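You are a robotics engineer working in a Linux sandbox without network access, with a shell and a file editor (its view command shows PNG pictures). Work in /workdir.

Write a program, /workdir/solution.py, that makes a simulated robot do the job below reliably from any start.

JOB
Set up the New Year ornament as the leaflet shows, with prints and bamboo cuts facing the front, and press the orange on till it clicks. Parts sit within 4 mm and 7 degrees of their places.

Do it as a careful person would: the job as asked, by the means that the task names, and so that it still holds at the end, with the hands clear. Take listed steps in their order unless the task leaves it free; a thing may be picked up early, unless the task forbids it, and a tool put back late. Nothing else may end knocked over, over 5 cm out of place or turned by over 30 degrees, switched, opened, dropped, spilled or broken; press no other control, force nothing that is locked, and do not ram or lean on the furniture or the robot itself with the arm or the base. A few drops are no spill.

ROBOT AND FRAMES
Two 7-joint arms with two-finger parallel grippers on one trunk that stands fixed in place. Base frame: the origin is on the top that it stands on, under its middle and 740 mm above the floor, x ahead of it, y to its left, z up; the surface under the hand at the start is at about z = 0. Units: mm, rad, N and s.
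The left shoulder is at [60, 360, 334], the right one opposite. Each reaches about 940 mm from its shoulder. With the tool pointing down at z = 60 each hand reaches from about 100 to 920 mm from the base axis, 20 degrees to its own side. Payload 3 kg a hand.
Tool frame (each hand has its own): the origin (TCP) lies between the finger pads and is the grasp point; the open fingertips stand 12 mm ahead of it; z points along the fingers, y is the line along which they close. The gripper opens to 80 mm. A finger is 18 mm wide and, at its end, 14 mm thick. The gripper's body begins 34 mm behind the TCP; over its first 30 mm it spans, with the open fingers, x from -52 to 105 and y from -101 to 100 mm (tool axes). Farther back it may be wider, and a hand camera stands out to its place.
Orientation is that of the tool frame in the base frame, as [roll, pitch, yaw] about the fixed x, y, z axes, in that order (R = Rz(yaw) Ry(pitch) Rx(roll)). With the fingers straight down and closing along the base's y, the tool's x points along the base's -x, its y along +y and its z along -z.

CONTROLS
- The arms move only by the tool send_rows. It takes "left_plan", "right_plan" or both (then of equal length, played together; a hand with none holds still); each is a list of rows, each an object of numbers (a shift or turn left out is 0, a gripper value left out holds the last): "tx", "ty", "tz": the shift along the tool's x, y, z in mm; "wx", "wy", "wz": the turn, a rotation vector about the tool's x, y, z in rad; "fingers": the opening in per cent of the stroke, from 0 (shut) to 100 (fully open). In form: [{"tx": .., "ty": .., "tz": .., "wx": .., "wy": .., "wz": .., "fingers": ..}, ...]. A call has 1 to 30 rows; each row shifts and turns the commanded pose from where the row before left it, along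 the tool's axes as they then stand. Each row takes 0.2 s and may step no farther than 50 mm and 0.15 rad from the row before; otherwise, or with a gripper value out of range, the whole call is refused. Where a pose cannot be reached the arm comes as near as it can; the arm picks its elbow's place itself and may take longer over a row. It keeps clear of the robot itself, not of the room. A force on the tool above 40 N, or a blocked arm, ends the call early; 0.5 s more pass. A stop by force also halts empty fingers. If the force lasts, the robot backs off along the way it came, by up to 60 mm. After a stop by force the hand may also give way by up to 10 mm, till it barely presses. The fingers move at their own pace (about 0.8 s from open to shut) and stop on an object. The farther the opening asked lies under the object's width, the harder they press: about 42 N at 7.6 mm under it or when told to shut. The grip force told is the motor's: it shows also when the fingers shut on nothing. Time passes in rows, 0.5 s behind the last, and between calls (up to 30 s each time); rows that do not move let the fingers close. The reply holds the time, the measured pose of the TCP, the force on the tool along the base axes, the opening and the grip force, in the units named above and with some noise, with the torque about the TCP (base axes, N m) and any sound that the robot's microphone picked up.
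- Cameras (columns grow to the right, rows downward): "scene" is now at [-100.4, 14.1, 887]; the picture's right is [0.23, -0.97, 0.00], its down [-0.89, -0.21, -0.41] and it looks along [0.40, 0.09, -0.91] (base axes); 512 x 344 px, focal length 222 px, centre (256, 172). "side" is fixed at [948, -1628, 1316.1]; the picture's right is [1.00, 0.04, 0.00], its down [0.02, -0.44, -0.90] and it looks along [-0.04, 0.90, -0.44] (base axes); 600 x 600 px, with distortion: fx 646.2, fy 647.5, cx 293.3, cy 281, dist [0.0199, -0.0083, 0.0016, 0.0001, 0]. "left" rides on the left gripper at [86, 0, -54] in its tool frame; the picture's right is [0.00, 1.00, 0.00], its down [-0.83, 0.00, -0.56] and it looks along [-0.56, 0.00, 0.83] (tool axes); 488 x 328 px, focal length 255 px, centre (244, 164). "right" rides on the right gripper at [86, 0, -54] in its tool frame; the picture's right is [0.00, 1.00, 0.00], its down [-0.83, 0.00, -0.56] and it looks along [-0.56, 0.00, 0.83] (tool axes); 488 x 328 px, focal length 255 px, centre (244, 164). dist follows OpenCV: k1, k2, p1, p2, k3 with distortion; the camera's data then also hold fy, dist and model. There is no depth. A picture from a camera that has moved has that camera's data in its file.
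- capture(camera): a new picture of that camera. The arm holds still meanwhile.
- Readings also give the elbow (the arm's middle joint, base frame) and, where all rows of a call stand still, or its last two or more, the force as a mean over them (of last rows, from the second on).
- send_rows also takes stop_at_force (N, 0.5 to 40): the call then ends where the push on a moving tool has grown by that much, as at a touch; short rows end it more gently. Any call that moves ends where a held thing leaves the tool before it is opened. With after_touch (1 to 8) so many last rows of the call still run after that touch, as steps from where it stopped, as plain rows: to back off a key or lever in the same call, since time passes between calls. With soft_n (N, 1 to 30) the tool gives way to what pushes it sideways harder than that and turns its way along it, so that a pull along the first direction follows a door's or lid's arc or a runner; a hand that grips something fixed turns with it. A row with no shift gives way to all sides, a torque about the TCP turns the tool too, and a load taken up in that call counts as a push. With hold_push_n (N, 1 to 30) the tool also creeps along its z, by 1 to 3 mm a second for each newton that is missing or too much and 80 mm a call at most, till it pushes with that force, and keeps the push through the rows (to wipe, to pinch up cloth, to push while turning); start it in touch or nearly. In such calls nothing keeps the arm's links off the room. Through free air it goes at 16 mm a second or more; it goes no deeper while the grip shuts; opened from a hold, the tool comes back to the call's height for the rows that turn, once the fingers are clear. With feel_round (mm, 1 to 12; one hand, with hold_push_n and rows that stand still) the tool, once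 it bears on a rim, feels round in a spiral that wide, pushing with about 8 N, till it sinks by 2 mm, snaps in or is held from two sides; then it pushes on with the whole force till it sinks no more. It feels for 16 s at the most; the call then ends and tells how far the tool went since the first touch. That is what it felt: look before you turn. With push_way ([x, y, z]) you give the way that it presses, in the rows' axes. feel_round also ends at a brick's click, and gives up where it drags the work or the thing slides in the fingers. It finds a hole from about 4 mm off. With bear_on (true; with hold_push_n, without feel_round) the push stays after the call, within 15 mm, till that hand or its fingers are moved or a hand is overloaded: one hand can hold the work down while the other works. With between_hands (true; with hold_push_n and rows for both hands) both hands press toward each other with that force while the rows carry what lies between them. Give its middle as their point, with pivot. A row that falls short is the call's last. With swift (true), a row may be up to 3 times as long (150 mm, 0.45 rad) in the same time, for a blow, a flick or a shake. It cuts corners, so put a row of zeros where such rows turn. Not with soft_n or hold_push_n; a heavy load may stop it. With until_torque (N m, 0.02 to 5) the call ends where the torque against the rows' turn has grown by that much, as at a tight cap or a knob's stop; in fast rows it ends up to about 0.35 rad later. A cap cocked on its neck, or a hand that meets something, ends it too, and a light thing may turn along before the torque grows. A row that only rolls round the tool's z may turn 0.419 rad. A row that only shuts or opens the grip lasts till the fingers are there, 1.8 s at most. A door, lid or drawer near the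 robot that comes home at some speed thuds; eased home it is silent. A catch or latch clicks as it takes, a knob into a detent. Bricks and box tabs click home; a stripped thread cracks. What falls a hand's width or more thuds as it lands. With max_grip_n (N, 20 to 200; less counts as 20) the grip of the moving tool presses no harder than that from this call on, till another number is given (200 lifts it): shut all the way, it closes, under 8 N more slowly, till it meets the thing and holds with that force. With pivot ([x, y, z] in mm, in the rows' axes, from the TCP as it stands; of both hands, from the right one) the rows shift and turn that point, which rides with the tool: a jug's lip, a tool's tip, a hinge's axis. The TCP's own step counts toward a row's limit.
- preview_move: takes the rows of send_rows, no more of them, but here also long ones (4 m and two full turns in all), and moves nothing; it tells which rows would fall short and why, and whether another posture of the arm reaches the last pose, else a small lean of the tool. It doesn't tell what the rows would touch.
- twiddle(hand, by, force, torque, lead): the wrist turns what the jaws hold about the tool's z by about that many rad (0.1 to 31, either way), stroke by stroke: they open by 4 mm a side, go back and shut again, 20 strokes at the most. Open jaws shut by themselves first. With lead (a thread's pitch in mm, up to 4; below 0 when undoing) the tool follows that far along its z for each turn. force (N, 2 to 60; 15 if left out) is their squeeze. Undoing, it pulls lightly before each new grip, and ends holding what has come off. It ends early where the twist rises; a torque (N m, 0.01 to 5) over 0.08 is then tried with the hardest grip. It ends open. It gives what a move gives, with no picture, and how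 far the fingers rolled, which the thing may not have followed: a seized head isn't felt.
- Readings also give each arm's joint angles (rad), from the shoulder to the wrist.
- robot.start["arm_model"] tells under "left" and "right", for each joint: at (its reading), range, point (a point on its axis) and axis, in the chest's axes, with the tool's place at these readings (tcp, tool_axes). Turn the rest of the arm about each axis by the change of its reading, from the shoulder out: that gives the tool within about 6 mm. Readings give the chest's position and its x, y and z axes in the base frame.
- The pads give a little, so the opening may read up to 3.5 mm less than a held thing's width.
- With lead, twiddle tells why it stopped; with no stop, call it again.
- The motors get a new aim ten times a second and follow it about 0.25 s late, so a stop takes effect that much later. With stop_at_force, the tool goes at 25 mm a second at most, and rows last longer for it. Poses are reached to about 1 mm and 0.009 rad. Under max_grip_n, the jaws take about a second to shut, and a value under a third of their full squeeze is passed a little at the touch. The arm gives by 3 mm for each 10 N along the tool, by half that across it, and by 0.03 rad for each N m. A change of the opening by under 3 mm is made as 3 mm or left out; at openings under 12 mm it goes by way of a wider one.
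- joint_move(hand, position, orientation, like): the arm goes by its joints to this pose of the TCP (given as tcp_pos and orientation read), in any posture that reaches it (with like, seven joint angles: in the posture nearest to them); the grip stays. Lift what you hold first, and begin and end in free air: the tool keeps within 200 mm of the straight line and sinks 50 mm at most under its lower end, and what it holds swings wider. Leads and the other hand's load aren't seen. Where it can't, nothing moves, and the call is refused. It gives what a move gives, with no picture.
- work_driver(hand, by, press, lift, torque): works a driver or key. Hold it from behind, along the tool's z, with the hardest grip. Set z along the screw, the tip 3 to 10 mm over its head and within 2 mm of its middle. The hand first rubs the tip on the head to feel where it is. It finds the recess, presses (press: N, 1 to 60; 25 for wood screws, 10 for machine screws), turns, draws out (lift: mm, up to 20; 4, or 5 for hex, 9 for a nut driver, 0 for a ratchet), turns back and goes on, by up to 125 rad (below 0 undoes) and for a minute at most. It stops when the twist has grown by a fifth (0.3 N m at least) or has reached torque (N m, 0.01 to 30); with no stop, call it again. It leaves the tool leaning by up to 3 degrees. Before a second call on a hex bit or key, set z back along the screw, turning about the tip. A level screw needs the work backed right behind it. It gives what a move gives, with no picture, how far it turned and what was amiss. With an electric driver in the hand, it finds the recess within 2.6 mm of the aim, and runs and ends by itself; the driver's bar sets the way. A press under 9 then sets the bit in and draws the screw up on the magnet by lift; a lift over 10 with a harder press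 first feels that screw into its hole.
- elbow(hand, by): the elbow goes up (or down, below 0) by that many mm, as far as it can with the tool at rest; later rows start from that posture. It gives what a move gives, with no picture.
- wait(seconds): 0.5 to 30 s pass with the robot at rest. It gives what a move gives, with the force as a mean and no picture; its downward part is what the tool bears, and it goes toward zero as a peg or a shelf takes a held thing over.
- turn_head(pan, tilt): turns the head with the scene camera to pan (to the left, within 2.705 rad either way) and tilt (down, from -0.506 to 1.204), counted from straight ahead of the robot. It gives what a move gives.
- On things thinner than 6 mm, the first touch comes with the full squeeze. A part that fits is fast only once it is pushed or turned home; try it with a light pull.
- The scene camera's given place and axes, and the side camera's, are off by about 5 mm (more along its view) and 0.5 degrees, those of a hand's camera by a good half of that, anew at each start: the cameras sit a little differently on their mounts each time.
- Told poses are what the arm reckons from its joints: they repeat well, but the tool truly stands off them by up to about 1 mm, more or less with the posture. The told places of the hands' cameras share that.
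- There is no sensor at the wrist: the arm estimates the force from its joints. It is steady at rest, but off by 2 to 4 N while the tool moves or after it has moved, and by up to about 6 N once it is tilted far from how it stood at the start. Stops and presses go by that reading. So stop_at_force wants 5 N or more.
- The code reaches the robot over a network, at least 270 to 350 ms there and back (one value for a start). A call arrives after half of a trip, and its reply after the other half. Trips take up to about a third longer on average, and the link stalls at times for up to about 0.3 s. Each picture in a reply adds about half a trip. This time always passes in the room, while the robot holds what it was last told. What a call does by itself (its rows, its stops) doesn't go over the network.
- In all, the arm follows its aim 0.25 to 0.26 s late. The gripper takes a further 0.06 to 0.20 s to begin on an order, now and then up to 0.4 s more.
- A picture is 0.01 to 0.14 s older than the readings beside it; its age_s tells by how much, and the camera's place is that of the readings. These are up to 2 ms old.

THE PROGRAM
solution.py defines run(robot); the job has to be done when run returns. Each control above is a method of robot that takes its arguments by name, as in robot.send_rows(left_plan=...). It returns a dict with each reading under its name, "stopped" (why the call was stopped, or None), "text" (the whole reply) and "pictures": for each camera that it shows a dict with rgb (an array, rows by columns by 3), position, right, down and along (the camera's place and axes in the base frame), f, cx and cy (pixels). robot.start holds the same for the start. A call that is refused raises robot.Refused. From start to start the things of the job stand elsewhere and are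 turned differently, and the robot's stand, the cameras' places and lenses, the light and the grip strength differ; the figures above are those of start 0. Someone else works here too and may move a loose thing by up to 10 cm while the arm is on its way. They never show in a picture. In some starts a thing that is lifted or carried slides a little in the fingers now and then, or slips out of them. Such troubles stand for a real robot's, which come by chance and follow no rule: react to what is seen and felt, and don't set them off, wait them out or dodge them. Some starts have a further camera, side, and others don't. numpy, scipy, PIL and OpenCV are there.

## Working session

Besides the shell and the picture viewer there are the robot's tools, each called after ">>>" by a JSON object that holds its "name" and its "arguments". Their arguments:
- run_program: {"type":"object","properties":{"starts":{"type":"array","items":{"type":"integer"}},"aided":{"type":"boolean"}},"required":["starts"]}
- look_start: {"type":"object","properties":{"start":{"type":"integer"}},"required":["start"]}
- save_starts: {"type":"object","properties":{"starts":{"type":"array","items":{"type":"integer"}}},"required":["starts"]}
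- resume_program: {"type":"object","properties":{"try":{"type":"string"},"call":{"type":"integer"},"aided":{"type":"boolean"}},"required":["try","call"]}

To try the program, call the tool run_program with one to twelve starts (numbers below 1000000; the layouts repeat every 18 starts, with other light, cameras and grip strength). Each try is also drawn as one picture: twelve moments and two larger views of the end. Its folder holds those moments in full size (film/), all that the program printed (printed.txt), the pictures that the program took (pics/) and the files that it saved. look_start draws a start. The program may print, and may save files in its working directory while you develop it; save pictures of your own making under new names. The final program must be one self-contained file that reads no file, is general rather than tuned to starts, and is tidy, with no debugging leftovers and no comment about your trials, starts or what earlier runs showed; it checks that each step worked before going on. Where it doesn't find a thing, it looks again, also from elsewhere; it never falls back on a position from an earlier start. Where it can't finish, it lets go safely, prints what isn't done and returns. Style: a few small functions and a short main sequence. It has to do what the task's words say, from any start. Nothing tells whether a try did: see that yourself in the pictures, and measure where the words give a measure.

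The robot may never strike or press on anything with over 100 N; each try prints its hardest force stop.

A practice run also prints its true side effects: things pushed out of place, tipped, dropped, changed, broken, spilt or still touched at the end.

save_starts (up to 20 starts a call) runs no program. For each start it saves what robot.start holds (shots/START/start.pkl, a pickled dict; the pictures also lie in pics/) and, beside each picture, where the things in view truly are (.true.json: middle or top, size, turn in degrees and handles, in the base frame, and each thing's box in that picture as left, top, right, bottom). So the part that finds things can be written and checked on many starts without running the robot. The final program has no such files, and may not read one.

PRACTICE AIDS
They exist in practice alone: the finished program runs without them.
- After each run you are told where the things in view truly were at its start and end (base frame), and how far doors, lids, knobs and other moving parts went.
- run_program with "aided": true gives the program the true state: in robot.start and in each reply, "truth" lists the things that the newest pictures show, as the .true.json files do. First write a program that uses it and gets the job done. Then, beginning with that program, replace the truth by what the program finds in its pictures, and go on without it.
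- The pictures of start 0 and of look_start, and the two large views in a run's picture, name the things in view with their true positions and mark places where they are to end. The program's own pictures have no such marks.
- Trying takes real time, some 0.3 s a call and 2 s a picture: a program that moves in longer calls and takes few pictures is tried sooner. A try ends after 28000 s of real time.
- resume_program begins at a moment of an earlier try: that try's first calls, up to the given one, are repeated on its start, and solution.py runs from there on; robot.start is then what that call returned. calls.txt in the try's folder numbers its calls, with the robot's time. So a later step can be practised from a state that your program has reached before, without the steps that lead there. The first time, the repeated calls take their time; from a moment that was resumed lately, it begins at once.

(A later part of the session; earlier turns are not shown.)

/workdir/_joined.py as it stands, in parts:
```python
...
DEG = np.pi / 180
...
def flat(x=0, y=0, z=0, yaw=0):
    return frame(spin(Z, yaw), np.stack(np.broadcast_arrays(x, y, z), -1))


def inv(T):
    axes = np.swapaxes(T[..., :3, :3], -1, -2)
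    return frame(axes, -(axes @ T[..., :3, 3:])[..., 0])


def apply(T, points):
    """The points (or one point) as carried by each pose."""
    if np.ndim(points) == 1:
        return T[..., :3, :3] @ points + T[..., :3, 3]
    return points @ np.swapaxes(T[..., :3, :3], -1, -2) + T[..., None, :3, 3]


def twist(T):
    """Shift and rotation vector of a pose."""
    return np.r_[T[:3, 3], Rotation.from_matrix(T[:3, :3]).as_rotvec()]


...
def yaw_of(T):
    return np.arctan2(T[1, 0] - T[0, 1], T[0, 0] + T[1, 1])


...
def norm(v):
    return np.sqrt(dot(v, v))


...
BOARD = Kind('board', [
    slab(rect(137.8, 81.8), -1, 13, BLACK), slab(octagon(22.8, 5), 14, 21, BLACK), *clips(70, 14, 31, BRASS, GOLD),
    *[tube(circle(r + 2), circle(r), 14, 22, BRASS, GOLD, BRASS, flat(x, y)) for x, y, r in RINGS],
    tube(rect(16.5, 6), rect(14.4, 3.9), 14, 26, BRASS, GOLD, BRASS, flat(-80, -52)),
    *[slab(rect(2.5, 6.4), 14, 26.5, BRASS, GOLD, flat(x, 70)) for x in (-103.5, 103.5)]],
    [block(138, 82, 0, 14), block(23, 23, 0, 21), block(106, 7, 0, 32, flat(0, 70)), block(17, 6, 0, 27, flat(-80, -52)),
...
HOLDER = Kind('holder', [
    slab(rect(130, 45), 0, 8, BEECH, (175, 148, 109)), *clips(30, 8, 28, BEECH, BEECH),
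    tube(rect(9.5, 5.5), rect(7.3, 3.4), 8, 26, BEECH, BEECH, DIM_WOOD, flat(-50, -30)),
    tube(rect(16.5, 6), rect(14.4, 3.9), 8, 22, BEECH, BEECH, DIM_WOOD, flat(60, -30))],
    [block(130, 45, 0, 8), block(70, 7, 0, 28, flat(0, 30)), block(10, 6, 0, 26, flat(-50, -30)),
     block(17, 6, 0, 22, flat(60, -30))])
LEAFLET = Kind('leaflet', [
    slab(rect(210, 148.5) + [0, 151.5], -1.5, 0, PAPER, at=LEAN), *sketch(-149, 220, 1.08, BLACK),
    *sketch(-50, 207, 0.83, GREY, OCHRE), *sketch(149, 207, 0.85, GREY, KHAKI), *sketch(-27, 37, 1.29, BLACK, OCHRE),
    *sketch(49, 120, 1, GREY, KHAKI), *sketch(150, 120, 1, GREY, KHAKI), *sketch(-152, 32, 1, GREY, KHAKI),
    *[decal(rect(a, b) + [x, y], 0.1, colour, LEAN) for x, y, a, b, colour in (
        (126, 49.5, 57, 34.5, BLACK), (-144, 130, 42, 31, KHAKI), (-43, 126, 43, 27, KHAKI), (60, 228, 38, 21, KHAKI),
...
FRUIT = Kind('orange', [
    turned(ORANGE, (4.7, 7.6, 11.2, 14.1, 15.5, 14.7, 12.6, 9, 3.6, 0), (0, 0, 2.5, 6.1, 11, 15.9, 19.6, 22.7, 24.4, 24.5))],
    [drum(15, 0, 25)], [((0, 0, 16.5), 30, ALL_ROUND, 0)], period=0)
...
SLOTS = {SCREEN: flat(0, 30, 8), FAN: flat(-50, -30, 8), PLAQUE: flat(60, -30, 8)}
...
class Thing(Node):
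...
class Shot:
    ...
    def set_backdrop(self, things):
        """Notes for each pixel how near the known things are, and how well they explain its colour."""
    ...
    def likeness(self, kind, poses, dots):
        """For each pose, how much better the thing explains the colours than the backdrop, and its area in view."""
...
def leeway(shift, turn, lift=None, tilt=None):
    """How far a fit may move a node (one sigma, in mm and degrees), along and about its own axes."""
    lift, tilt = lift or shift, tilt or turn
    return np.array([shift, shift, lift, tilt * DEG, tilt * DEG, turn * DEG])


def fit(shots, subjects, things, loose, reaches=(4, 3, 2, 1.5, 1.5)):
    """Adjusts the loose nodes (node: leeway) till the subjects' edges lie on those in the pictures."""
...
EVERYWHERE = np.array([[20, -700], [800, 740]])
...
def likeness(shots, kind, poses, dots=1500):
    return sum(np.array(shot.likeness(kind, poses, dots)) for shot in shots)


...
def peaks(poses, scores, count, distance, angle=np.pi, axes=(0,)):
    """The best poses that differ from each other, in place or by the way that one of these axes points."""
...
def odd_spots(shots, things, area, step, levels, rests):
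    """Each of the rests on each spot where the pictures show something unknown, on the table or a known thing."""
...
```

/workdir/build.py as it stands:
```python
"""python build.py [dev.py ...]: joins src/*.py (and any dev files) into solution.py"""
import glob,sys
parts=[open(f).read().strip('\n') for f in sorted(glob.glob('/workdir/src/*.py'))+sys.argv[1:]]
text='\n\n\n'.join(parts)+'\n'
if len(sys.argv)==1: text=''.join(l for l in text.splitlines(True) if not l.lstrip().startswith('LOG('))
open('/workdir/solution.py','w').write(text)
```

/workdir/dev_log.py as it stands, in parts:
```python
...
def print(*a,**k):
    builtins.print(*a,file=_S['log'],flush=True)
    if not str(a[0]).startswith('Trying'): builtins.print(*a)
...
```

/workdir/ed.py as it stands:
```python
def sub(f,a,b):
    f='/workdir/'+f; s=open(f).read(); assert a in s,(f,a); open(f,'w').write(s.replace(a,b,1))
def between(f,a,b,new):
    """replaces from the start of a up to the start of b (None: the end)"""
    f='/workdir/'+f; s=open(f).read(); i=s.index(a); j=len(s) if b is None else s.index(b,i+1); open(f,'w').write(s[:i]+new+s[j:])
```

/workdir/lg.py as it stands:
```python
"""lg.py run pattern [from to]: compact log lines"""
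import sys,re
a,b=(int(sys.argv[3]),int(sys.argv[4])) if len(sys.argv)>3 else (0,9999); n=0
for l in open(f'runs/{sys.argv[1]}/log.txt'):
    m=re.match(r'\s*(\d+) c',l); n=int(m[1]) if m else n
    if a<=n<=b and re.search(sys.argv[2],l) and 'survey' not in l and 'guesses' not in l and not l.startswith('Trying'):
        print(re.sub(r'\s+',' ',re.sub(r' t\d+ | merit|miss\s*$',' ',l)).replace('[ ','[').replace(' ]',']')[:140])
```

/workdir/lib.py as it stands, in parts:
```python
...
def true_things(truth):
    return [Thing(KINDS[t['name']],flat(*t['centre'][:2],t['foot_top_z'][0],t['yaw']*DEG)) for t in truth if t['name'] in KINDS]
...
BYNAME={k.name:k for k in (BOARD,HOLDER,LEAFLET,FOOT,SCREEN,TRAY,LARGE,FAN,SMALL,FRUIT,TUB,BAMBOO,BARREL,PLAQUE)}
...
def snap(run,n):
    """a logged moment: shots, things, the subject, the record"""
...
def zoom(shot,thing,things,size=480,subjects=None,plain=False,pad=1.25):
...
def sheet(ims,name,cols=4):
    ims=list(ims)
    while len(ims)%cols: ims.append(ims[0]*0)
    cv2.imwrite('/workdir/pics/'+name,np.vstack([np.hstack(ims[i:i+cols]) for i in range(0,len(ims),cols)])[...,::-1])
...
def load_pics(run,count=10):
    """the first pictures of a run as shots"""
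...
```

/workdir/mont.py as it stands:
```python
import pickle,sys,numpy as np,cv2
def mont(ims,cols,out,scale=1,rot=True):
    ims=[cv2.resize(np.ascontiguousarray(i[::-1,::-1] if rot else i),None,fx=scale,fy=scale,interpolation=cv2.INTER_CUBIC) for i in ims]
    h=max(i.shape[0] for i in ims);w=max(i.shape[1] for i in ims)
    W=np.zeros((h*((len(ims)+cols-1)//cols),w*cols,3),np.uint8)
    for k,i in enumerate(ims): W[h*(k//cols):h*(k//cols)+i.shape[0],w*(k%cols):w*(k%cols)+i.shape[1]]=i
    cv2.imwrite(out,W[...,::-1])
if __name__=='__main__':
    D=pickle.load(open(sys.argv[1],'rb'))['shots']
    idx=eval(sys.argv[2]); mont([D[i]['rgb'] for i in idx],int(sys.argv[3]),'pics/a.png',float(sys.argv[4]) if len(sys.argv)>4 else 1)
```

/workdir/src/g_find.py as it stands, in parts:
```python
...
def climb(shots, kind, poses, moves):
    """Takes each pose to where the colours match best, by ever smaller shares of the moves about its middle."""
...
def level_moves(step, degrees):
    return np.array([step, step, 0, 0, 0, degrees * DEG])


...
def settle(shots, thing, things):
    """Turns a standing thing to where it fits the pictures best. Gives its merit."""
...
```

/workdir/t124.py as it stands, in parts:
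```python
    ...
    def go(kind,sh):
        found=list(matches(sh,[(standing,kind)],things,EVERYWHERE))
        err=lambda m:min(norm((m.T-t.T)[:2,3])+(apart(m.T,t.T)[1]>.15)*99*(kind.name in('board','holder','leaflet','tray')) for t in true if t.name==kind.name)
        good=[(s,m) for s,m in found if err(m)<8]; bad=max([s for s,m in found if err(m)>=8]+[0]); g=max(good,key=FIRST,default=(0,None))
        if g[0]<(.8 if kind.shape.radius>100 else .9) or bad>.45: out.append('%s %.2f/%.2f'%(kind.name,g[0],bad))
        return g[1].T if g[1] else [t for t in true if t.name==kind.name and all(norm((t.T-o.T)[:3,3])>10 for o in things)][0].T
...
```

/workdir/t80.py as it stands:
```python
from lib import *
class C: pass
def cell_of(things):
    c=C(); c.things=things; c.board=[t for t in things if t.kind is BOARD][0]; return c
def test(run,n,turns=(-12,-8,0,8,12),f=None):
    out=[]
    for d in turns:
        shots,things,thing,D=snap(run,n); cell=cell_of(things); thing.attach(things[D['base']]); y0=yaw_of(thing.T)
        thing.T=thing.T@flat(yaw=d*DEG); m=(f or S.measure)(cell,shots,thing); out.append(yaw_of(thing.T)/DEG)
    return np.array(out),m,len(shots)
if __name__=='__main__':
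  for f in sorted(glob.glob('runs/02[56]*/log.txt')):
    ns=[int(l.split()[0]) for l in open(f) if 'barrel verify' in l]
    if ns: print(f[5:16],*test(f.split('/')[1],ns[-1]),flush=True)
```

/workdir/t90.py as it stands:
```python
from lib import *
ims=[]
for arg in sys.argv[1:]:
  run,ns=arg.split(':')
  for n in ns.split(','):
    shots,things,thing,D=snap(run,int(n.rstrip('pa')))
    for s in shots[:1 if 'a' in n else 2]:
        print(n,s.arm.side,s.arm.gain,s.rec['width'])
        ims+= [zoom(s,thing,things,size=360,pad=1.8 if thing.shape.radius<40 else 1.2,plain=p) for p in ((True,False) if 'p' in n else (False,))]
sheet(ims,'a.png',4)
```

```bash
cd /workdir && python build.py dev_log.py; python lg.py 034_start128 "bamboo|TROUBLE|stopped|draw" | cut -c1-160 | head -50; tail -n +9 o1.txt | sed 's/ | large mochi 1[^|]*//; s/ large mochi 1[^|]*//; s/| small mochi 1[^|]*//'
```

```text
 1 c4 bamboo take 1.10 l0.67/303 
 TROUBLE the left hand fell short c6 
 2 c16 bamboo shove left [168.5 -282.1 20.2] -> [234.3 -306. 20.2] 
 find bamboo 1.30 [-0.2 1. -0.1 257.4 -355.1 13.9] 
 examine bamboo 1.07 [-0.2 1. -0. 258.5 -355.2 13.3] 
 3 c44 bamboo found again 
 4 c54 bamboo take 1.11 l0.72/328 
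 5 c57 bamboo take 0.94 l0.72/486 
 6 c60 bamboo take 0.76 l0.73/577 
 7 c61 bamboo gripped left 8.8 of 20.8 pitch 80 cost 31 
 draw out 0, pinch 0.0 -> 0.0 
 8 c68 bamboo set down at [215.2 111.2 4.] tilt 20 
 stopped: send_rows stopped in row 20 (l nd): the on the tool changed by as much as was asked; the 
 find bamboo 1.21 [-0.8 0.6 -0. 191.7 125.9 12.3] 
 examine bamboo 1.22 [-0.8 0.6 -0. 192.1 126.3 12.4] 
 9 c94 bamboo found again 
 10 c99 bamboo take 1.18 r0.78/349 
 11 c102 bamboo take 1.06 r0.77/520 
 12 c105 bamboo take 0.89 r0.84/570 
 13 c106 bamboo gripped right 19.2 of 20.8 pitch 70 cost 20 
 draw out 0, pinch 0.0 -> 0.0 
 14 c113 bamboo set down at [204.6 128. 2.1] tilt 11 
 find bamboo 1.28 [0. 0. 1. 204. 128.1 0.2] 
 examine bamboo 1.33 [0. 0. 1. 204.1 128.3 0.3] 
 15 c131 bamboo found again 
 16 c134 bamboo study 1.31 r0.94/274 
 17 c139 bamboo take 1.19 r0.74/219 
 18 c142 bamboo take 1.15 r0.76/249 
 19 c145 bamboo take 0.84 r0.61/418 
 20 c146 bamboo gripped right 19.9 of 20.9 pitch 50 cost 8 
 21 c156 bamboo watch 1.06 r0.88/269 miss [1.7 97.2 0.9 2.2] slip [0. -0. 0. 0. 0. 0.] 
 22 c163 bamboo watch 1.04 r0.92/262 l0.79/98 miss [1.8 49. 0.2 0.8] slip [0. -0. -0. -0. 0. 0.] 
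 23 c167 bamboo watch 0.98 r0.95/244 l0.61/87 miss [0.7 32.7 0.2 0.4] slip [0. -0. -0. -0. -0. 0.] 
 stopped: send_rows stopped in row 6 (ri nd): the on the tool changed by as much as was asked; the 
 24 c169 bamboo inserted True [0.5 -0.4 2.4] 
 25 c172 bamboo watch 0.95 r0.92/275 l0.53/94 miss [1.2 28.5 0.3 0.3] slip [0. -0. -0. -0. 0. 0.] 
 26 c177 bamboo watch 1.01 r0.93/247 l0.70/87 miss [0.3 32.7 0.2 0.4] slip [0.1 -0. -0. 0. 0. 0.] 
 stopped: send_rows stopped in row 6 (ri nd): the on the tool changed by as much as was asked; the 
 27 c179 bamboo inserted True [1.2 -0.3 2.2] 
 28 c182 bamboo watch 0.97 r0.96/239 l0.63/87 miss [0.8 28.3 0.3 0.2] slip [0.1 -0. -0.1 -0. 0. 0.] 
 29 c187 bamboo watch 0.86 r0.94/241 l0.72/88 miss [0.8 32.4 0.3 0.] slip [0.1 -0. -0.1 -0. -0. 0.] 
 stopped: send_rows stopped in row 6 (ri nd): the on the tool changed by as much as was asked; the 
 30 c189 bamboo inserted True [0.4 0.6 2.7] 
 31 c192 bamboo watch 1.00 r0.99/231 l0.73/85 miss [1.1 28.6 0.3 0.] slip [0.1 -0. -0.1 0. -0. 0.] 
 32 c197 bamboo watch 0.99 r0.95/240 l0.72/89 miss [0.9 32.5 0.3 0.1] slip [0.1 -0. -0.1 -0. -0. 0.] 
 stopped: send_rows stopped in row 6 (ri nd): the on the tool changed by as much as was asked; the 
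 33 c199 bamboo inserted True [0.3 0. 2.9] 
 34 c202 bamboo watch 0.93 r0.92/273 l0.74/89 miss [1.4 28.7 0.2 0.2] slip [0.1 -0. -0.1 0. 0. -0.] 
 35 c207 bamboo watch 0.98 r0.93/245 l0.66/93 miss [0.8 33.4 0.3 0.2] slip [0.1 -0. -0.1 -0. 0. 0.] 
 stopped: send_rows stopped in row 6 (ri nd): the on the tool changed by as much as was asked; the 
027_start94 gain 0.99 1.14| orange 1.42/0.48 | barrel 1.29/0.54
027_start95 gain 0.81 0.79 tray 0.71/0.00 | foot 0.72/0.12 | barrel 0.69/0.52
027_start96 gain 1.18 1.01 leaflet 0.73/0.00| bamboo 0.00/0.08 | bamboo 0.00/0.08 | tub 0.00/0.02
027_start99 gain 0.96 1.10 leaflet 0.75/0.00| barrel 1.12/0.56
028_start111 gain 0.97 0.98| barrel 1.17/0.58
028_start112 gain 1.05 1.04| barrel 1.20/0.53
028_start113 gain 0.85 0.89 small mochi 1.11/0.62 | barrel 0.85/0.54
028_start114 gain 0.98 1.00| barrel 1.32/0.48
028_start115 gain 0.93 0.94| barrel 1.16/0.61
028_start116 gain 0.86 0.82| barrel 1.22/0.49
028_start117 gain 0.95 1.00 leaflet 0.75/0.00| barrel 1.07/0.60
028_start118 gain 1.01 1.01 leaflet 0.76/0.00 | tray 0.00/0.12| barrel 1.36/0.66
028_start119 gain 1.06 1.15 leaflet 0.80/0.00| barrel 1.25/0.56
028_start120 gain 1.04 0.96| barrel 1.23/0.58
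028_start121 gain 1.04 1.01 leaflet 0.77/0.00 | barrel 1.31/0.46
028_start122 gain 1.00 0.99| barrel 1.13/0.68
033_start123 gain 0.85 0.91 tray 0.00/0.07| barrel 1.19/0.57
033_start124 gain 0.94 1.03| barrel 1.18/0.50
033_start125 gain 0.98 1.08| barrel 1.15/0.58
033_start126 gain 0.88 1.01 leaflet 0.77/0.00 | foot 0.86/0.02| barrel 1.32/0.58
033_start127 gain 1.01 1.06 leaflet 0.77/0.00| barrel 1.27/0.56
033_start128 gain 0.95 0.94 tray 0.73/0.09| barrel 1.13/0.51
033_start129 gain 0.84 0.86| barrel 1.20/0.49
033_start130 gain 0.96 1.03| orange 1.28/0.47 | barrel 1.15/0.54
033_start131 gain 0.96 0.94| barrel 0.84/0.59
033_start132 gain 0.94 1.02 leaflet 0.79/0.00 | orange 1.20/0.46 | barrel 1.36/0.54
033_start133 gain 0.94 0.95 orange 1.29/0.47 | barrel 1.01/0.66
033_start134 gain 0.92 0.99| barrel 1.06/0.50
```

```bash
cd /workdir && export OMP_NUM_THREADS=1 OPENBLAS_NUM_THREADS=1 && python lg.py 034_start128 "bamboo|TROUBLE" 35 60| cut -c1-160; python t90.py 034_start128:23p,25p; cp pics/a.png pics/b.png; cat > t127.py <<'E'
from lib import *
for arg in sys.argv[1:]:
    run,name=arg.split(':'); kind=BYNAME[name]
    cell,shots,lay=load_pics('runs/'+run,16); true=true_things(lay); things=[t for t in true if t.kind in (BOARD,HOLDER,LEAFLET,*SLOTS)]; board=[t for t in things if t.kind is BOARD][0]
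    fit(shots,[board],things,{board: leeway(8, 3, 0.05, 0.02), **{arm.mount: leeway(4, 0.5) for arm in cell.arms}},(6,4,3,2,1.5))
    for s in shots: s.set_backdrop(things)
    step, wide = np.clip(kind.shape.radius / 5, 5, 20), np.ptp(kind.shape.corners[:, :2], axis=0).max() > 50
    poses=odd_spots(shots,things,EVERYWHERE,step,[0],flat(yaw=kind.yaws[:None if wide else 1])); sc,ar=likeness(shots,kind,poses,60+int(kind.shape.radius))
    d=np.min([norm((poses-t.T)[:,:2,3]) for t in true if t.kind is kind],0)
    print(run,name,len(poses),'nearest',d.min().round(),'area/100 %.0f'%(kind.shape.area/100),[t.T[:2,3] for t in true if t.kind is kind])
    k=np.flatnonzero(d<15); k=k[np.argsort(-sc[k])[:3]]; print('  near',np.c_[d[k],sc[k],ar[k]].round().tolist())
    for key in (sc,sc+ar):
        P=peaks(poses,key,10,4*step,40*DEG); print('  top',np.c_[P[:,:2,3],likeness(shots,kind,P,60+int(kind.shape.radius)).T].astype(int).tolist())
E
python t127.py 033_start123:tray 028_start118:tray 027_start96:bamboo
```

```text
 35 c207 bamboo watch 0.98 r0.93/245 l0.66/93 miss [0.8 33.4 0.3 0.2] slip [0.1 -0. -0.1 -0. 0. 0.] 
 36 c209 bamboo inserted True [-0.6 -1. 2.8] 
 37 c212 bamboo watch 0.99 r0.98/235 l0.74/87 miss [0.8 28.8 0.1 0.2] slip [0.1 -0. -0.1 -0. 0. 0.] 
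 38 c217 bamboo watch 1.04 r0.96/240 l0.78/89 miss [0.7 32.6 0.1 0.2] slip [0.2 -0. -0.1 -0. 0. 0.] 
 39 c219 bamboo inserted False [-0.6 -0.5 1.9] 
 40 c222 bamboo watch 1.02 r0.99/268 l0.71/62 miss [1.9 0.8 0.1 0.2] slip [0.1 -0. -0.1 -0. -0. 0.] 
 41 c228 bamboo verify 1.20 r0.99/293 l0.70/103 miss [2.4 0.1 0.4 0.] 
23p right [0.94 0.89 0.83] 19.9
23p left [1.02 0.98 0.95] 24.1
25p right [0.94 0.89 0.83] 19.9
25p left [1.02 0.98 0.95] 24.1
033_start123 tray 20976 nearest 5.0 area/100 382 [array([307., 603.])]
  near [[8.0, 1588.0, 3319.0], [5.0, 1413.0, 3330.0], [15.0, 1335.0, 3811.0]]
  top [[314, 601, 1587, 3318], [302, 588, 1335, 3810], [302, 601, 1291, 3224], [314, 601, 1134, 3453], [302, 601, 820, 3198], [302, 601, 231, 3367], [314, 601, 170, 3411], [44, -442, -242, 389], [44, -442, -487, 544], [768, 183, -506, 688]]
  top [[474, 195, -1342, 61613], [474, 183, -16091, 65476], [461, 195, -26235, 68693], [474, 195, -25113, 67285], [461, 195, -32015, 72746], [461, 183, -29093, 64045], [474, 183, -31978, 60260], [253, 355, -19240, 33060], [240, 367, -16658, 28844], [253, 355, -19136, 31091]]
028_start118 tray 24624 nearest 6.0 area/100 382 [array([191., 521.])]
  near [[6.0, 9149.0, 8689.0], [6.0, 7542.0, 8962.0], [6.0, 7518.0, 9327.0]]
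  top [[191, 515, 9148, 8688], [191, 527, 7541, 8961], [191, 515, 7223, 8627], [191, 515, 6357, 10291], [191, 515, 5334, 10140], [191, 515, 4945, 9115], [191, 527, 4852, 8757], [253, 269, 2994, 43510], [240, 269, 325, 43292], [44, -442, -543, 490]]
  top [[253, 269, -5845, 53388], [253, 269, -241, 47310], [265, 269, -9025, 47629], [240, 269, -12101, 42256], [265, 257, -18810, 48193], [253, 257, -14413, 41920], [363, 306, -20905, 46525], [351, 306, -15219, 39685], [351, 294, -19605, 43629], [339, 294, -29580, 52913]]
027_start96 bamboo 2153 nearest 2.0 area/100 80 [array([279.,  -7.]), array([274., -56.])]
  near [[6.0, -4915.0, 14923.0], [7.0, -12522.0, 13697.0], [9.0, -13783.0, 10846.0]]
  top [[50, 444, -227, 191], [319, 568, -454, 623], [762, 145, -487, 166], [638, 619, -1041, 302], [329, 609, -1169, 693], [308, 527, -1214, 910], [721, 135, -1333, 487], [20, 619, -1368, 520], [20, 568, -1389, 581], [277, 609, -1400, 565]]
  top [[277, -60, -4914, 14922], [514, 52, -4293, 5665], [319, 568, -454, 623], [50, 444, -227, 191], [535, -132, -1770, 1677], [308, 527, -1214, 910], [741, 135, -489, 184], [329, 609, -1169, 693], [20, -277, -1491, 962], [504, 516, -2396, 1796]]
```

View /workdir/pics/b.png

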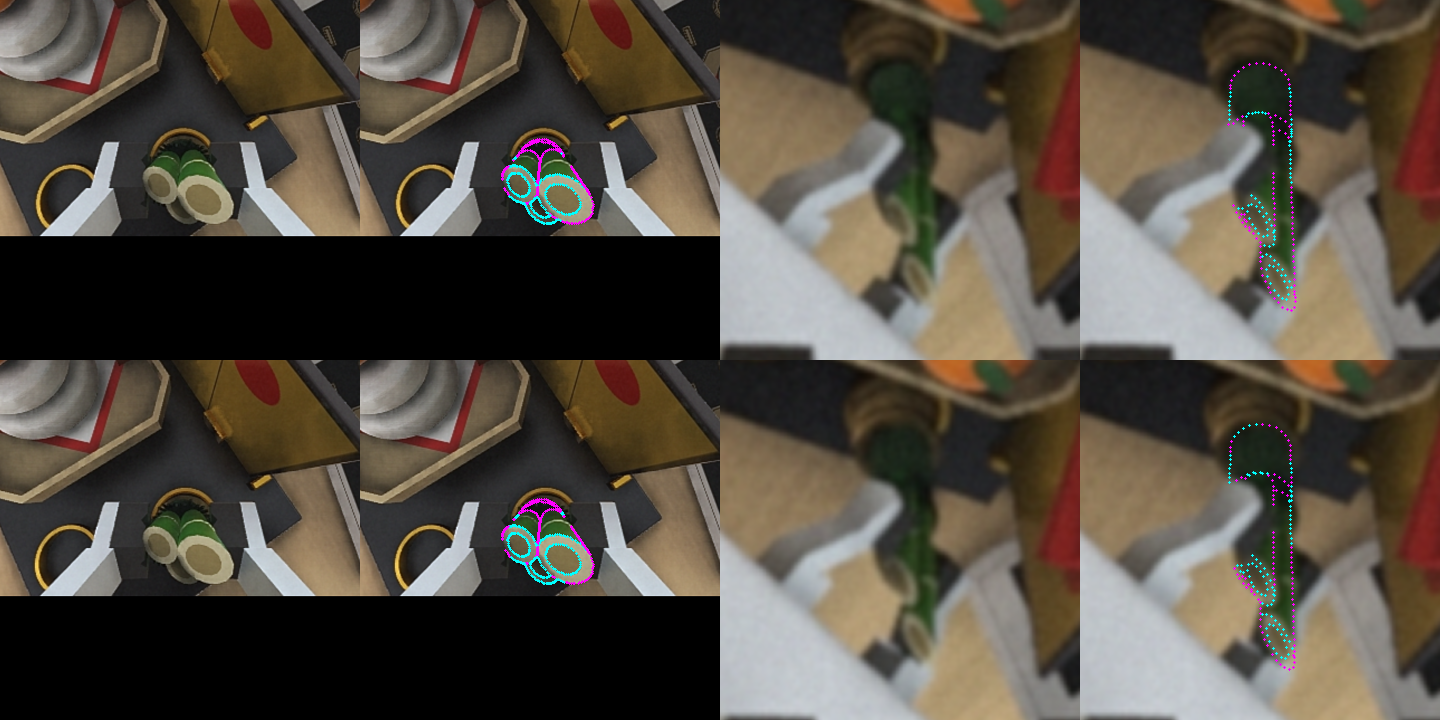

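```bash
cd /workdir && export OMP_NUM_THREADS=1 OPENBLAS_NUM_THREADS=1 && python - <<'E'
from ed import *
between('src/g_find.py',"def standing(shots","def unlikelihood",'''def in_view(shots, kind, poses, dots):
    """Those of the poses that the pictures show enough of, and their scores; poor ones are rated by the pixel."""
    score, area = likeness(shots, kind, poses, dots)
    shown = area > kind.shape.area / 100
    return poses[shown], np.maximum(score[shown], score[shown] / area[shown])


def standing(shots, kind, things, area):
    """Matches, each with its merit, for a thing that stands on the table between two corners."""
    step, wide = np.clip(kind.shape.radius / 5, 5, 20), np.ptp(kind.shape.corners[:, :2], axis=0).max() > 50
    poses = odd_spots(shots, things, area, step, [0], flat(yaw=kind.yaws[:None if wide else 1]))
    poses = peaks(*in_view(shots, kind, poses, 60 + int(kind.shape.radius)), 10, 4 * step, 40 * DEG)
    if len(poses):
        poses = climb(shots, kind, poses, level_moves(step, 15))[0]
        for T in peaks(*in_view(shots, kind, poses, 1500), 3, kind.shape.radius):
            match = Thing(kind, T)
            yield settle(shots, match, things + [match]), match


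''')
E
sed -i 's/or bad>.45/or bad>.7/' t124.py
(nohup python t124.py "033_*" "028_start11[1-6]" > o1.txt 2>&1 &) ; (nohup python t124.py "027_*" "028_start11[7-9]" "028_start12*" > o2.txt 2>&1 &)
cat > t128.py <<'E'
"""how many tries each insertion took"""
import glob,re,collections,sys
C=collections.defaultdict(collections.Counter); big=[]
for d in sorted(glob.glob('runs/0*_start*')):
    if d[5:8]<sys.argv[1]: continue
    n=0
    try: L=open(d+'/log.txt').readlines()
    except OSError: continue
    for l in L:
        m=re.match(r'\s*(\d+) c\d+ t\d+ (.*?) (inserted|verify|gripped)',l)
        if not m: continue
        if m[3]=='inserted': n+=1
        elif m[3]=='gripped': n=0
        else:
            C[m[2]][n]+=1
            if n>2: big.append((d[5:],m[2],int(m[1]),n))
for k,v in C.items(): print(k,sorted(v.items()))
print(big)
E
python t128.py 025
```

```text
foot [(1, 60)]
screen [(1, 56), (2, 3), (6, 1)]
tray [(1, 60)]
large mochi [(1, 61)]
fan [(1, 57), (2, 1), (7, 1), (9, 1)]
small mochi [(1, 56), (2, 1), (3, 2), (5, 1)]
orange [(1, 54), (2, 2), (3, 1), (4, 1), (6, 1)]
tub [(1, 115), (3, 1), (9, 1)]
bamboo [(1, 113), (2, 1), (6, 1)]
barrel [(1, 55), (2, 1)]
plaque [(1, 50), (2, 2), (3, 2)]
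[('025_start58', 'small mochi', 73, 3), ('025_start63', 'fan', 75, 7), ('026_start73', 'tub', 145, 9), ('026_start86', 'orange', 78, 3), ('027_start104', 'small mochi', 74, 3), ('027_start108', 'small mochi', 80, 5), ('027_start95', 'fan', 92, 9), ('027_start95', 'plaque', 202, 3), ('027_start96', 'orange', 83, 4), ('027_start99', 'orange', 94, 6), ('028_start119', 'tub', 103, 3), ('028_start122', 'screen', 40, 6), ('033_start131', 'plaque', 150, 3), ('034_start128', 'bamboo', 41, 6)]
```

```bash
cd /workdir && export OMP_NUM_THREADS=1 OPENBLAS_NUM_THREADS=1 && cat > t129.py <<'E'
"""zoom on the joint between part and base"""
from lib import *
ims=[]
for arg in sys.argv[1:]:
  run,ns=arg.split(':')
  for n in ns.split(','):
    shots,things,thing,D=snap(run,int(n)); base=things[D['base']]
    print(n,thing.name,thing.T[:3,3],base.name,base.T[:3,3],'board',things[0].T[:3,3],'%.2f'%(yaw_of(things[0].T)/DEG),'in board',apply(inv(things[0].T),base.T[:3,3]),[twist(inv(s.rec['tool'])@s.stance.T)[:3] for s in shots])
    spot=Thing(FRUIT,thing.T@flat(z=-10))
    for s in shots:
        s.image=255*(np.clip(s.image,0,255)/255)**.6
        ims+=[zoom(s,spot,things,size=360,pad=2,plain=p,subjects=[thing,base,things[0]]) for p in (True,False)]
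sheet(ims,'a.png',4)
E
python t129.py 034_start128:22,23,40,41
```

```text
22 bamboo [ 451.41 -147.26   67.97] tub [ 449.8  -146.41   14.02] board [421.13 -49.25   0.02] -84.08 in board [99.59 18.5  13.98] [array([-0.05,  0.27, -0.47]), array([0.24, 0.29, 0.13])]
23 bamboo [ 449.85 -146.1    51.73] tub [ 449.17 -146.32   14.02] board [420.62 -49.36   0.02] -84.23 in board [99.34 18.65 13.98] [array([-0.1 ,  0.3 , -0.31]), array([0.39, 0.19, 0.13])]
40 bamboo [ 448.98 -147.35   19.78] tub [ 450.43 -146.12   14.02] board [420.83 -51.48   0.02] -84.49 in board [97.05 20.37 13.98] [array([ 0.33, -0.2 , -0.26]), array([-0.19,  0.07, -0.09])]
41 bamboo [ 449.12 -147.97   19.16] tub [ 450.5  -145.99   14.02] board [420.85 -51.31   0.02] -84.47 in board [97.09 20.39 13.98] [array([ 0.15, -0.19, -0.13]), array([-0.21,  0.08, -0.23])]
```

View /workdir/pics/a.png

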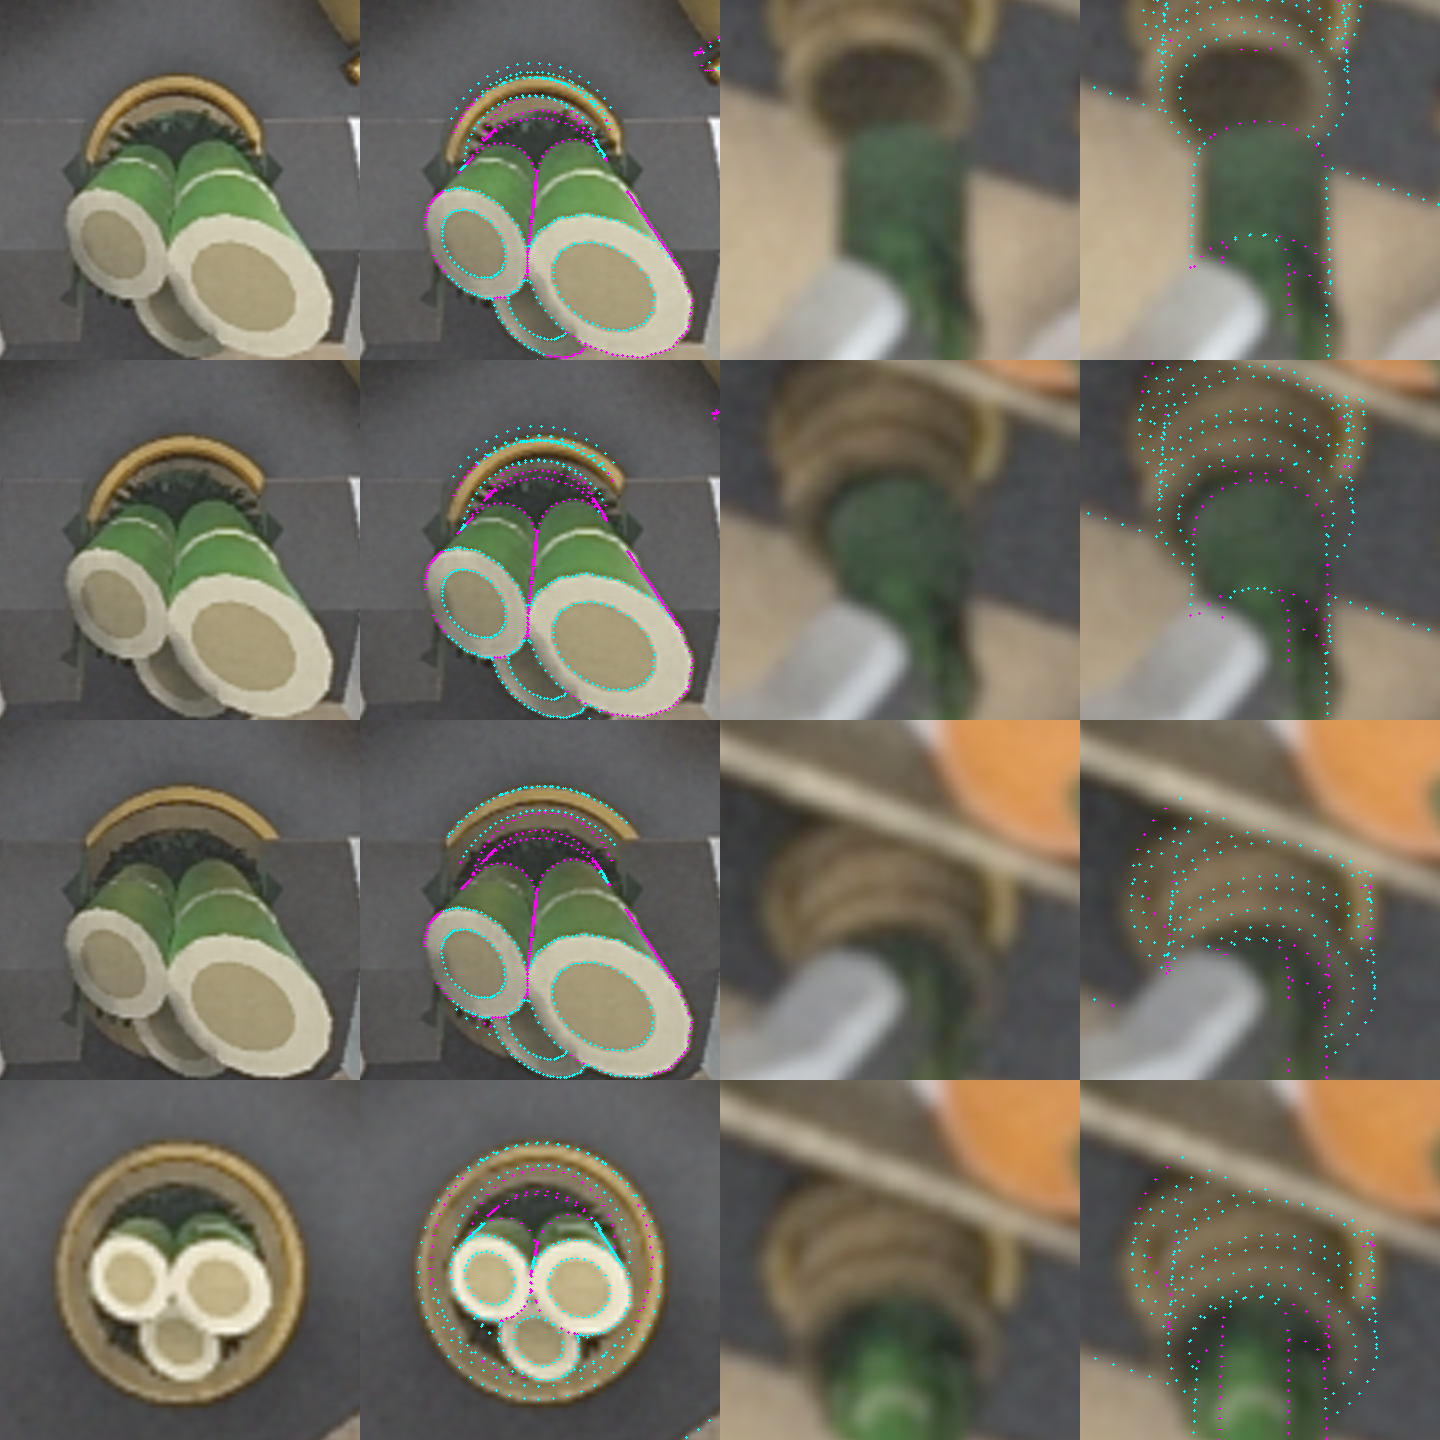

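```bash
cd /workdir && sleep 560; cat o1.txt o2.txt
```

```text
028_start111 gain 0.97 0.98 leaflet 0.80/0.00
028_start112 gain 1.05 1.04 
028_start113 gain 0.85 0.89 barrel 0.85/0.54
028_start114 gain 0.98 1.00 
028_start115 gain 0.93 0.94 
028_start116 gain 0.86 0.82 
033_start123 gain 0.85 0.91 tray 0.86/0.17
033_start124 gain 0.94 1.03 
027_start100 gain 0.89 0.96 leaflet 0.79/0.00
027_start101 gain 0.99 0.95 
027_start102 gain 0.92 0.84 
027_start104 gain 0.97 1.07 leaflet 0.77/0.00 | tray 0.76/0.20 | foot 0.83/0.11 | bamboo 0.81/0.08
027_start105 gain 0.82 0.90 tray 0.84/0.08
027_start107 gain 1.01 1.15 
027_start108 gain 0.97 0.98 large mochi 1.33/0.72
027_start93 gain 0.99 0.94 
```

```bash
cd /workdir && sleep 420; cat o1.txt o2.txt | awk 'NF>4'; cat o1.txt o2.txt | wc -l; cat t106.py; for n in 125 130 131; do python lg.py 033_start$n "screen (watch|verify|inserted|gripped)" | cut -c1-150; done
```

```text
028_start111 gain 0.97 0.98 leaflet 0.80/0.00
028_start113 gain 0.85 0.89 barrel 0.85/0.54
033_start123 gain 0.85 0.91 tray 0.86/0.17
033_start126 gain 0.88 1.01 leaflet 0.77/0.00 | foot 0.87/0.02
033_start127 gain 1.01 1.06 leaflet 0.77/0.00
033_start128 gain 0.95 0.94 tray 0.73/0.39
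027_start100 gain 0.89 0.96 leaflet 0.79/0.00
027_start104 gain 0.97 1.07 leaflet 0.77/0.00 | tray 0.76/0.20 | foot 0.83/0.11 | bamboo 0.81/0.08
027_start105 gain 0.82 0.90 tray 0.84/0.08
027_start108 gain 0.97 0.98 large mochi 1.33/0.72
027_start95 gain 0.81 0.79 tray 0.71/0.02 | foot 0.72/0.12 | barrel 0.69/0.52
027_start96 gain 1.18 1.01 leaflet 0.73/0.00 | bamboo 0.56/0.02 | bamboo 0.61/0.09 | tub 0.61/0.15
027_start99 gain 0.96 1.10 leaflet 0.75/0.00
028_start117 gain 0.95 1.00 leaflet 0.75/0.00
028_start118 gain 1.01 1.01 leaflet 0.76/0.00
028_start119 gain 1.06 1.15 leaflet 0.80/0.00
29
from t92 import *
from t80 import cell_of
run=sys.argv[1]
for l in open(f'runs/{run}/log.txt'):
    if ' verify ' in l and 'foot' not in l:
        n=int(l.split()[0]); shots,things,thing,D=snap(run,n); cell=cell_of(things); sc=[t for t in things if t.kind is SCREEN][0]; sc.attach(cell.board); sc.T=flat(0,70,14)
        m=measure(cell,shots,sc); print(n,thing.name,'%.2f'%m,sc.T[:3,3]-[0,70,14],'lean %.1f'%(sc.T[1,2]*57),'mid %.1f'%(apply(sc.T,sc.shape.middle)[1]-70),[tuple(np.round(support([s],[sc],things,.45),2).tolist()) for s in shots])
 15 c139 screen gripped right 4.1 of 4.0 pitch 10 cost 5 
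 16 c147 screen watch 0.36 r1.00/33 miss [0.6 106. 0.2 0.] slip [0. 0. -0. 0. 0. 0.] 
 17 c156 screen watch 1.41 r1.00/35 l0.98/444 miss [1.6 38.5 0. 0.1] slip [0. 0. -0.1 0. 0.1 0.] 
 18 c160 screen watch 1.46 r1.00/40 l0.99/373 miss [0.2 21.6 0. 0.1] slip [0.1 0. -0.2 0. 0.1 0.] 
 19 c162 screen inserted False [0.5 -2. -2.] 
 20 c165 screen watch 1.41 r0.90/30 l0.97/248 miss [0.3 1.1 0.1 0.1] slip [0.3 0.1 -0.8 -0. -0. 0.1] 
 21 c171 screen verify 1.44 r0.99/138 l0.97/352 miss [0.4 0.4 0.1 0.1] 
 15 c137 screen gripped right 3.9 of 4.0 pitch 10 cost 4 
 16 c142 screen watch 0.87 r0.93/312 miss [0.7 105.7 0.2 0.] slip [-0. 0. 0. 0. 0. 0.] 
 17 c150 screen watch 1.14 r0.92/289 l0.82/503 miss [0.7 37.9 0.3 0.1] slip [0.2 0. -0. 0. 0.1 0.] 
 18 c154 screen watch 1.28 r0.90/280 l0.81/498 miss [0.4 21.9 0.1 0.2] slip [0.4 0. -0.1 -0. 0.1 0.] 
 19 c156 screen inserted False [0.3 0.5 -2.1] 
 20 c159 screen watch 1.29 r0.91/277 l0.85/368 miss [0.4 0.2 0.1 0.1] slip [0.5 0. -0.1 -0. 0.1 0.] 
 21 c165 screen verify 1.36 r0.88/135 l0.89/430 miss [0.8 0.2 0.3 0.2] 
 15 c149 screen gripped left 4.1 of 4.0 pitch 10 cost 6 
 16 c156 screen watch 0.57 l0.98/123 miss [0.9 105.5 0.1 0.2] slip [-0. 0. 0. 0. 0. 0.] 
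 17 c162 screen watch 0.64 l0.92/93 r1.00/107 miss [0.6 38.3 0.2 0.1] slip [0.1 0. -0.1 0. -0.1 0.] 
 18 c166 screen watch 0.68 l0.78/41 r1.00/101 miss [0.6 22.2 0.2 0.] slip [0.2 0. -0.2 0. -0.1 0.] 
 19 c168 screen inserted False [-0.5 -2.7 1.5] 
 20 c171 screen watch 0.82 l1.00/26 r1.00/107 miss [0.2 1.3 0.2 0.] slip [0.5 0.1 -1.6 -0. -0.1 0.1] 
 21 c177 screen verify 0.90 l1.00/314 r0.97/118 miss [1.7 0.7 0.2 0.2] 
```

```bash
cd /workdir && export OMP_NUM_THREADS=1 OPENBLAS_NUM_THREADS=1 && for n in 125 130 131; do echo $n; python t106.py 033_start$n | tr -s ' ' | cut -c1-110; done; cat o1.txt o2.txt | wc -l; tail -qn4 o1.txt o2.txt
```

```text
125
21 screen 1.44 [-0.36 -0.21 0.19] lean -0.0 mid -0.3 [(0.95, 484.0), (0.89, 618.0)]
31 tray 1.42 [-0.63 0.03 0.04] lean 3.3 mid 3.5 [(0.89, 237.0), (0.73, 434.0)]
41 large mochi 1.45 [-0.49 0.06 0.16] lean 3.0 mid 3.3 [(0.92, 422.0), (0.96, 612.0)]
51 fan 1.31 [-0.4 -0.2 0.37] lean 3.2 mid 3.2 [(0.87, 716.0), (0.73, 444.0)]
61 small mochi 1.29 [-0.41 -0.3 -0.24] lean 3.3 mid 3.2 [(0.88, 967.0), (0.95, 662.0)]
71 orange 1.46 [-0.36 0.15 -0.07] lean 3.1 mid 3.5 [(0.85, 482.0), (0.98, 363.0)]
81 tub 0.89 [-0.58 -0.36 1.9 ] lean 2.9 mid 2.8 [(0.83, 700.0), (0.71, 445.0)]
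91 tub 1.15 [-0.54 -0.38 0.47] lean 3.2 mid 3.1 [(0.81, 856.0), (0.76, 372.0)]
106 bamboo 1.12 [-0.61 -0.71 -0.33] lean 3.4 mid 3.0 [(0.83, 969.0), (0.8, 390.0)]
120 bamboo 0.89 [-0.39 -0.29 1.31] lean 3.0 mid 2.9 [(0.81, 739.0), (0.72, 442.0)]
131 barrel 1.27 [-0.13 0.35 0.36] lean 1.8 mid 2.2 [(0.69, 51.0), (0.91, 150.0)]
141 plaque 1.23 [-0.46 0.56 0.14] lean 3.0 mid 3.8 [(0.98, 206.0), (0.92, 553.0)]
130
21 screen 1.38 [ 0.35 -0.75 0.12] lean 0.3 mid -0.6 [(0.88, 937.0), (0.89, 778.0)]
31 tray 1.41 [0.36 0.62 0.04] lean 2.7 mid 3.4 [(0.9, 230.0), (0.83, 186.0)]
41 large mochi 1.27 [ 0.16 -0.53 -0.43] lean 3.4 mid 3.1 [(0.85, 752.0), (0.69, 427.0)]
51 fan 1.35 [ 0.37 -0.27 -0.1 ] lean 3.3 mid 3.2 [(0.9, 710.0), (0.83, 351.0)]
64 small mochi 1.44 [ 0.28 0.42 -0.07] lean 3.3 mid 3.9 [(0.84, 582.0), (0.84, 377.0)]
74 orange 1.11 [ 0.64 -0.65 -0.07] lean 3.5 mid 3.1 [(0.91, 1157.0), (0.94, 371.0)]
95 tub 1.29 [0.8 0.18 0.28] lean 3.0 mid 3.4 [(0.68, 696.0), (0.84, 255.0)]
105 tub 1.45 [-0.39 -0.35 0.37] lean 3.2 mid 3.1 [(0.74, 611.0), (0.94, 515.0)]
117 bamboo 1.34 [ 0.57 -0.14 0.21] lean 3.2 mid 3.3 [(0.85, 682.0), (0.89, 362.0)]
128 bamboo 1.08 [ 0.28 -0.33 0.33] lean 3.3 mid 3.1 [(0.85, 948.0), (0.68, 390.0)]
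141 barrel 0.81 [-0. 0.23 0.27] lean 0.0 mid 0.1 [(0.6, 25.0)]
151 plaque 1.33 [-0.07 0.12 -0.11] lean 3.5 mid 3.9 [(0.95, 108.0), (0.91, 376.0)]
131
21 screen 0.91 [-1.42 -0.15 0.45] lean 0.2 mid -0.0 [(0.98, 481.0), (0.88, 370.0)]
31 tray 1.45 [-0.93 -0.12 -0.27] lean 3.4 mid 3.5 [(0.91, 218.0), (0.92, 676.0)]
41 large mochi 1.26 [-0.7 -0.2 -0.77] lean 3.4 mid 3.5 [(0.93, 627.0), (0.95, 397.0)]
51 fan 1.03 [-1.07 -0.24 1.04] lean 2.9 mid 2.9 [(0.85, 672.0), (0.74, 380.0)]
61 small mochi 1.26 [-0.66 -0.2 -0.69] lean 3.4 mid 3.4 [(0.82, 1028.0), (0.96, 377.0)]
71 orange 1.46 [-0.76 0.44 -0.13] lean 3.1 mid 3.8 [(0.86, 477.0), (0.81, 335.0)]
81 tub 1.00 [-0.37 -0.35 0.15] lean 3.2 mid 3.1 [(0.79, 557.0), (0.7, 349.0)]
91 tub 1.31 [-1.14 -0.29 0.21] lean 3.2 mid 3.1 [(0.82, 613.0), (0.94, 646.0)]
103 bamboo 1.00 [-0.57 -0.6 -0.15] lean 3.3 mid 2.9 [(0.82, 944.0), (0.83, 389.0)]
114 bamboo 1.26 [-0.73 -0.05 -0.3 ] lean 3.4 mid 3.5 [(0.89, 767.0), (0.82, 704.0)]
134 barrel 1.02 [-0.74 0.54 0.62] lean 1.0 mid 1.5 [(0.95, 294.0)]
150 plaque 0.93 [-0.42 -0.02 0.64] lean 3.3 mid 3.5 [(0.0, 0.0), (0.96, 438.0)]
30
033_start128 gain 0.95 0.94 tray 0.73/0.39
033_start129 gain 0.84 0.86 
033_start130 gain 0.96 1.03 
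033_start131 gain 0.96 0.94 barrel 0.84/0.58
027_start99 gain 0.96 1.10 leaflet 0.75/0.00
028_start117 gain 0.95 1.00 leaflet 0.75/0.00
028_start118 gain 1.01 1.01 leaflet 0.76/0.00
028_start119 gain 1.06 1.15 leaflet 0.80/0.00
```

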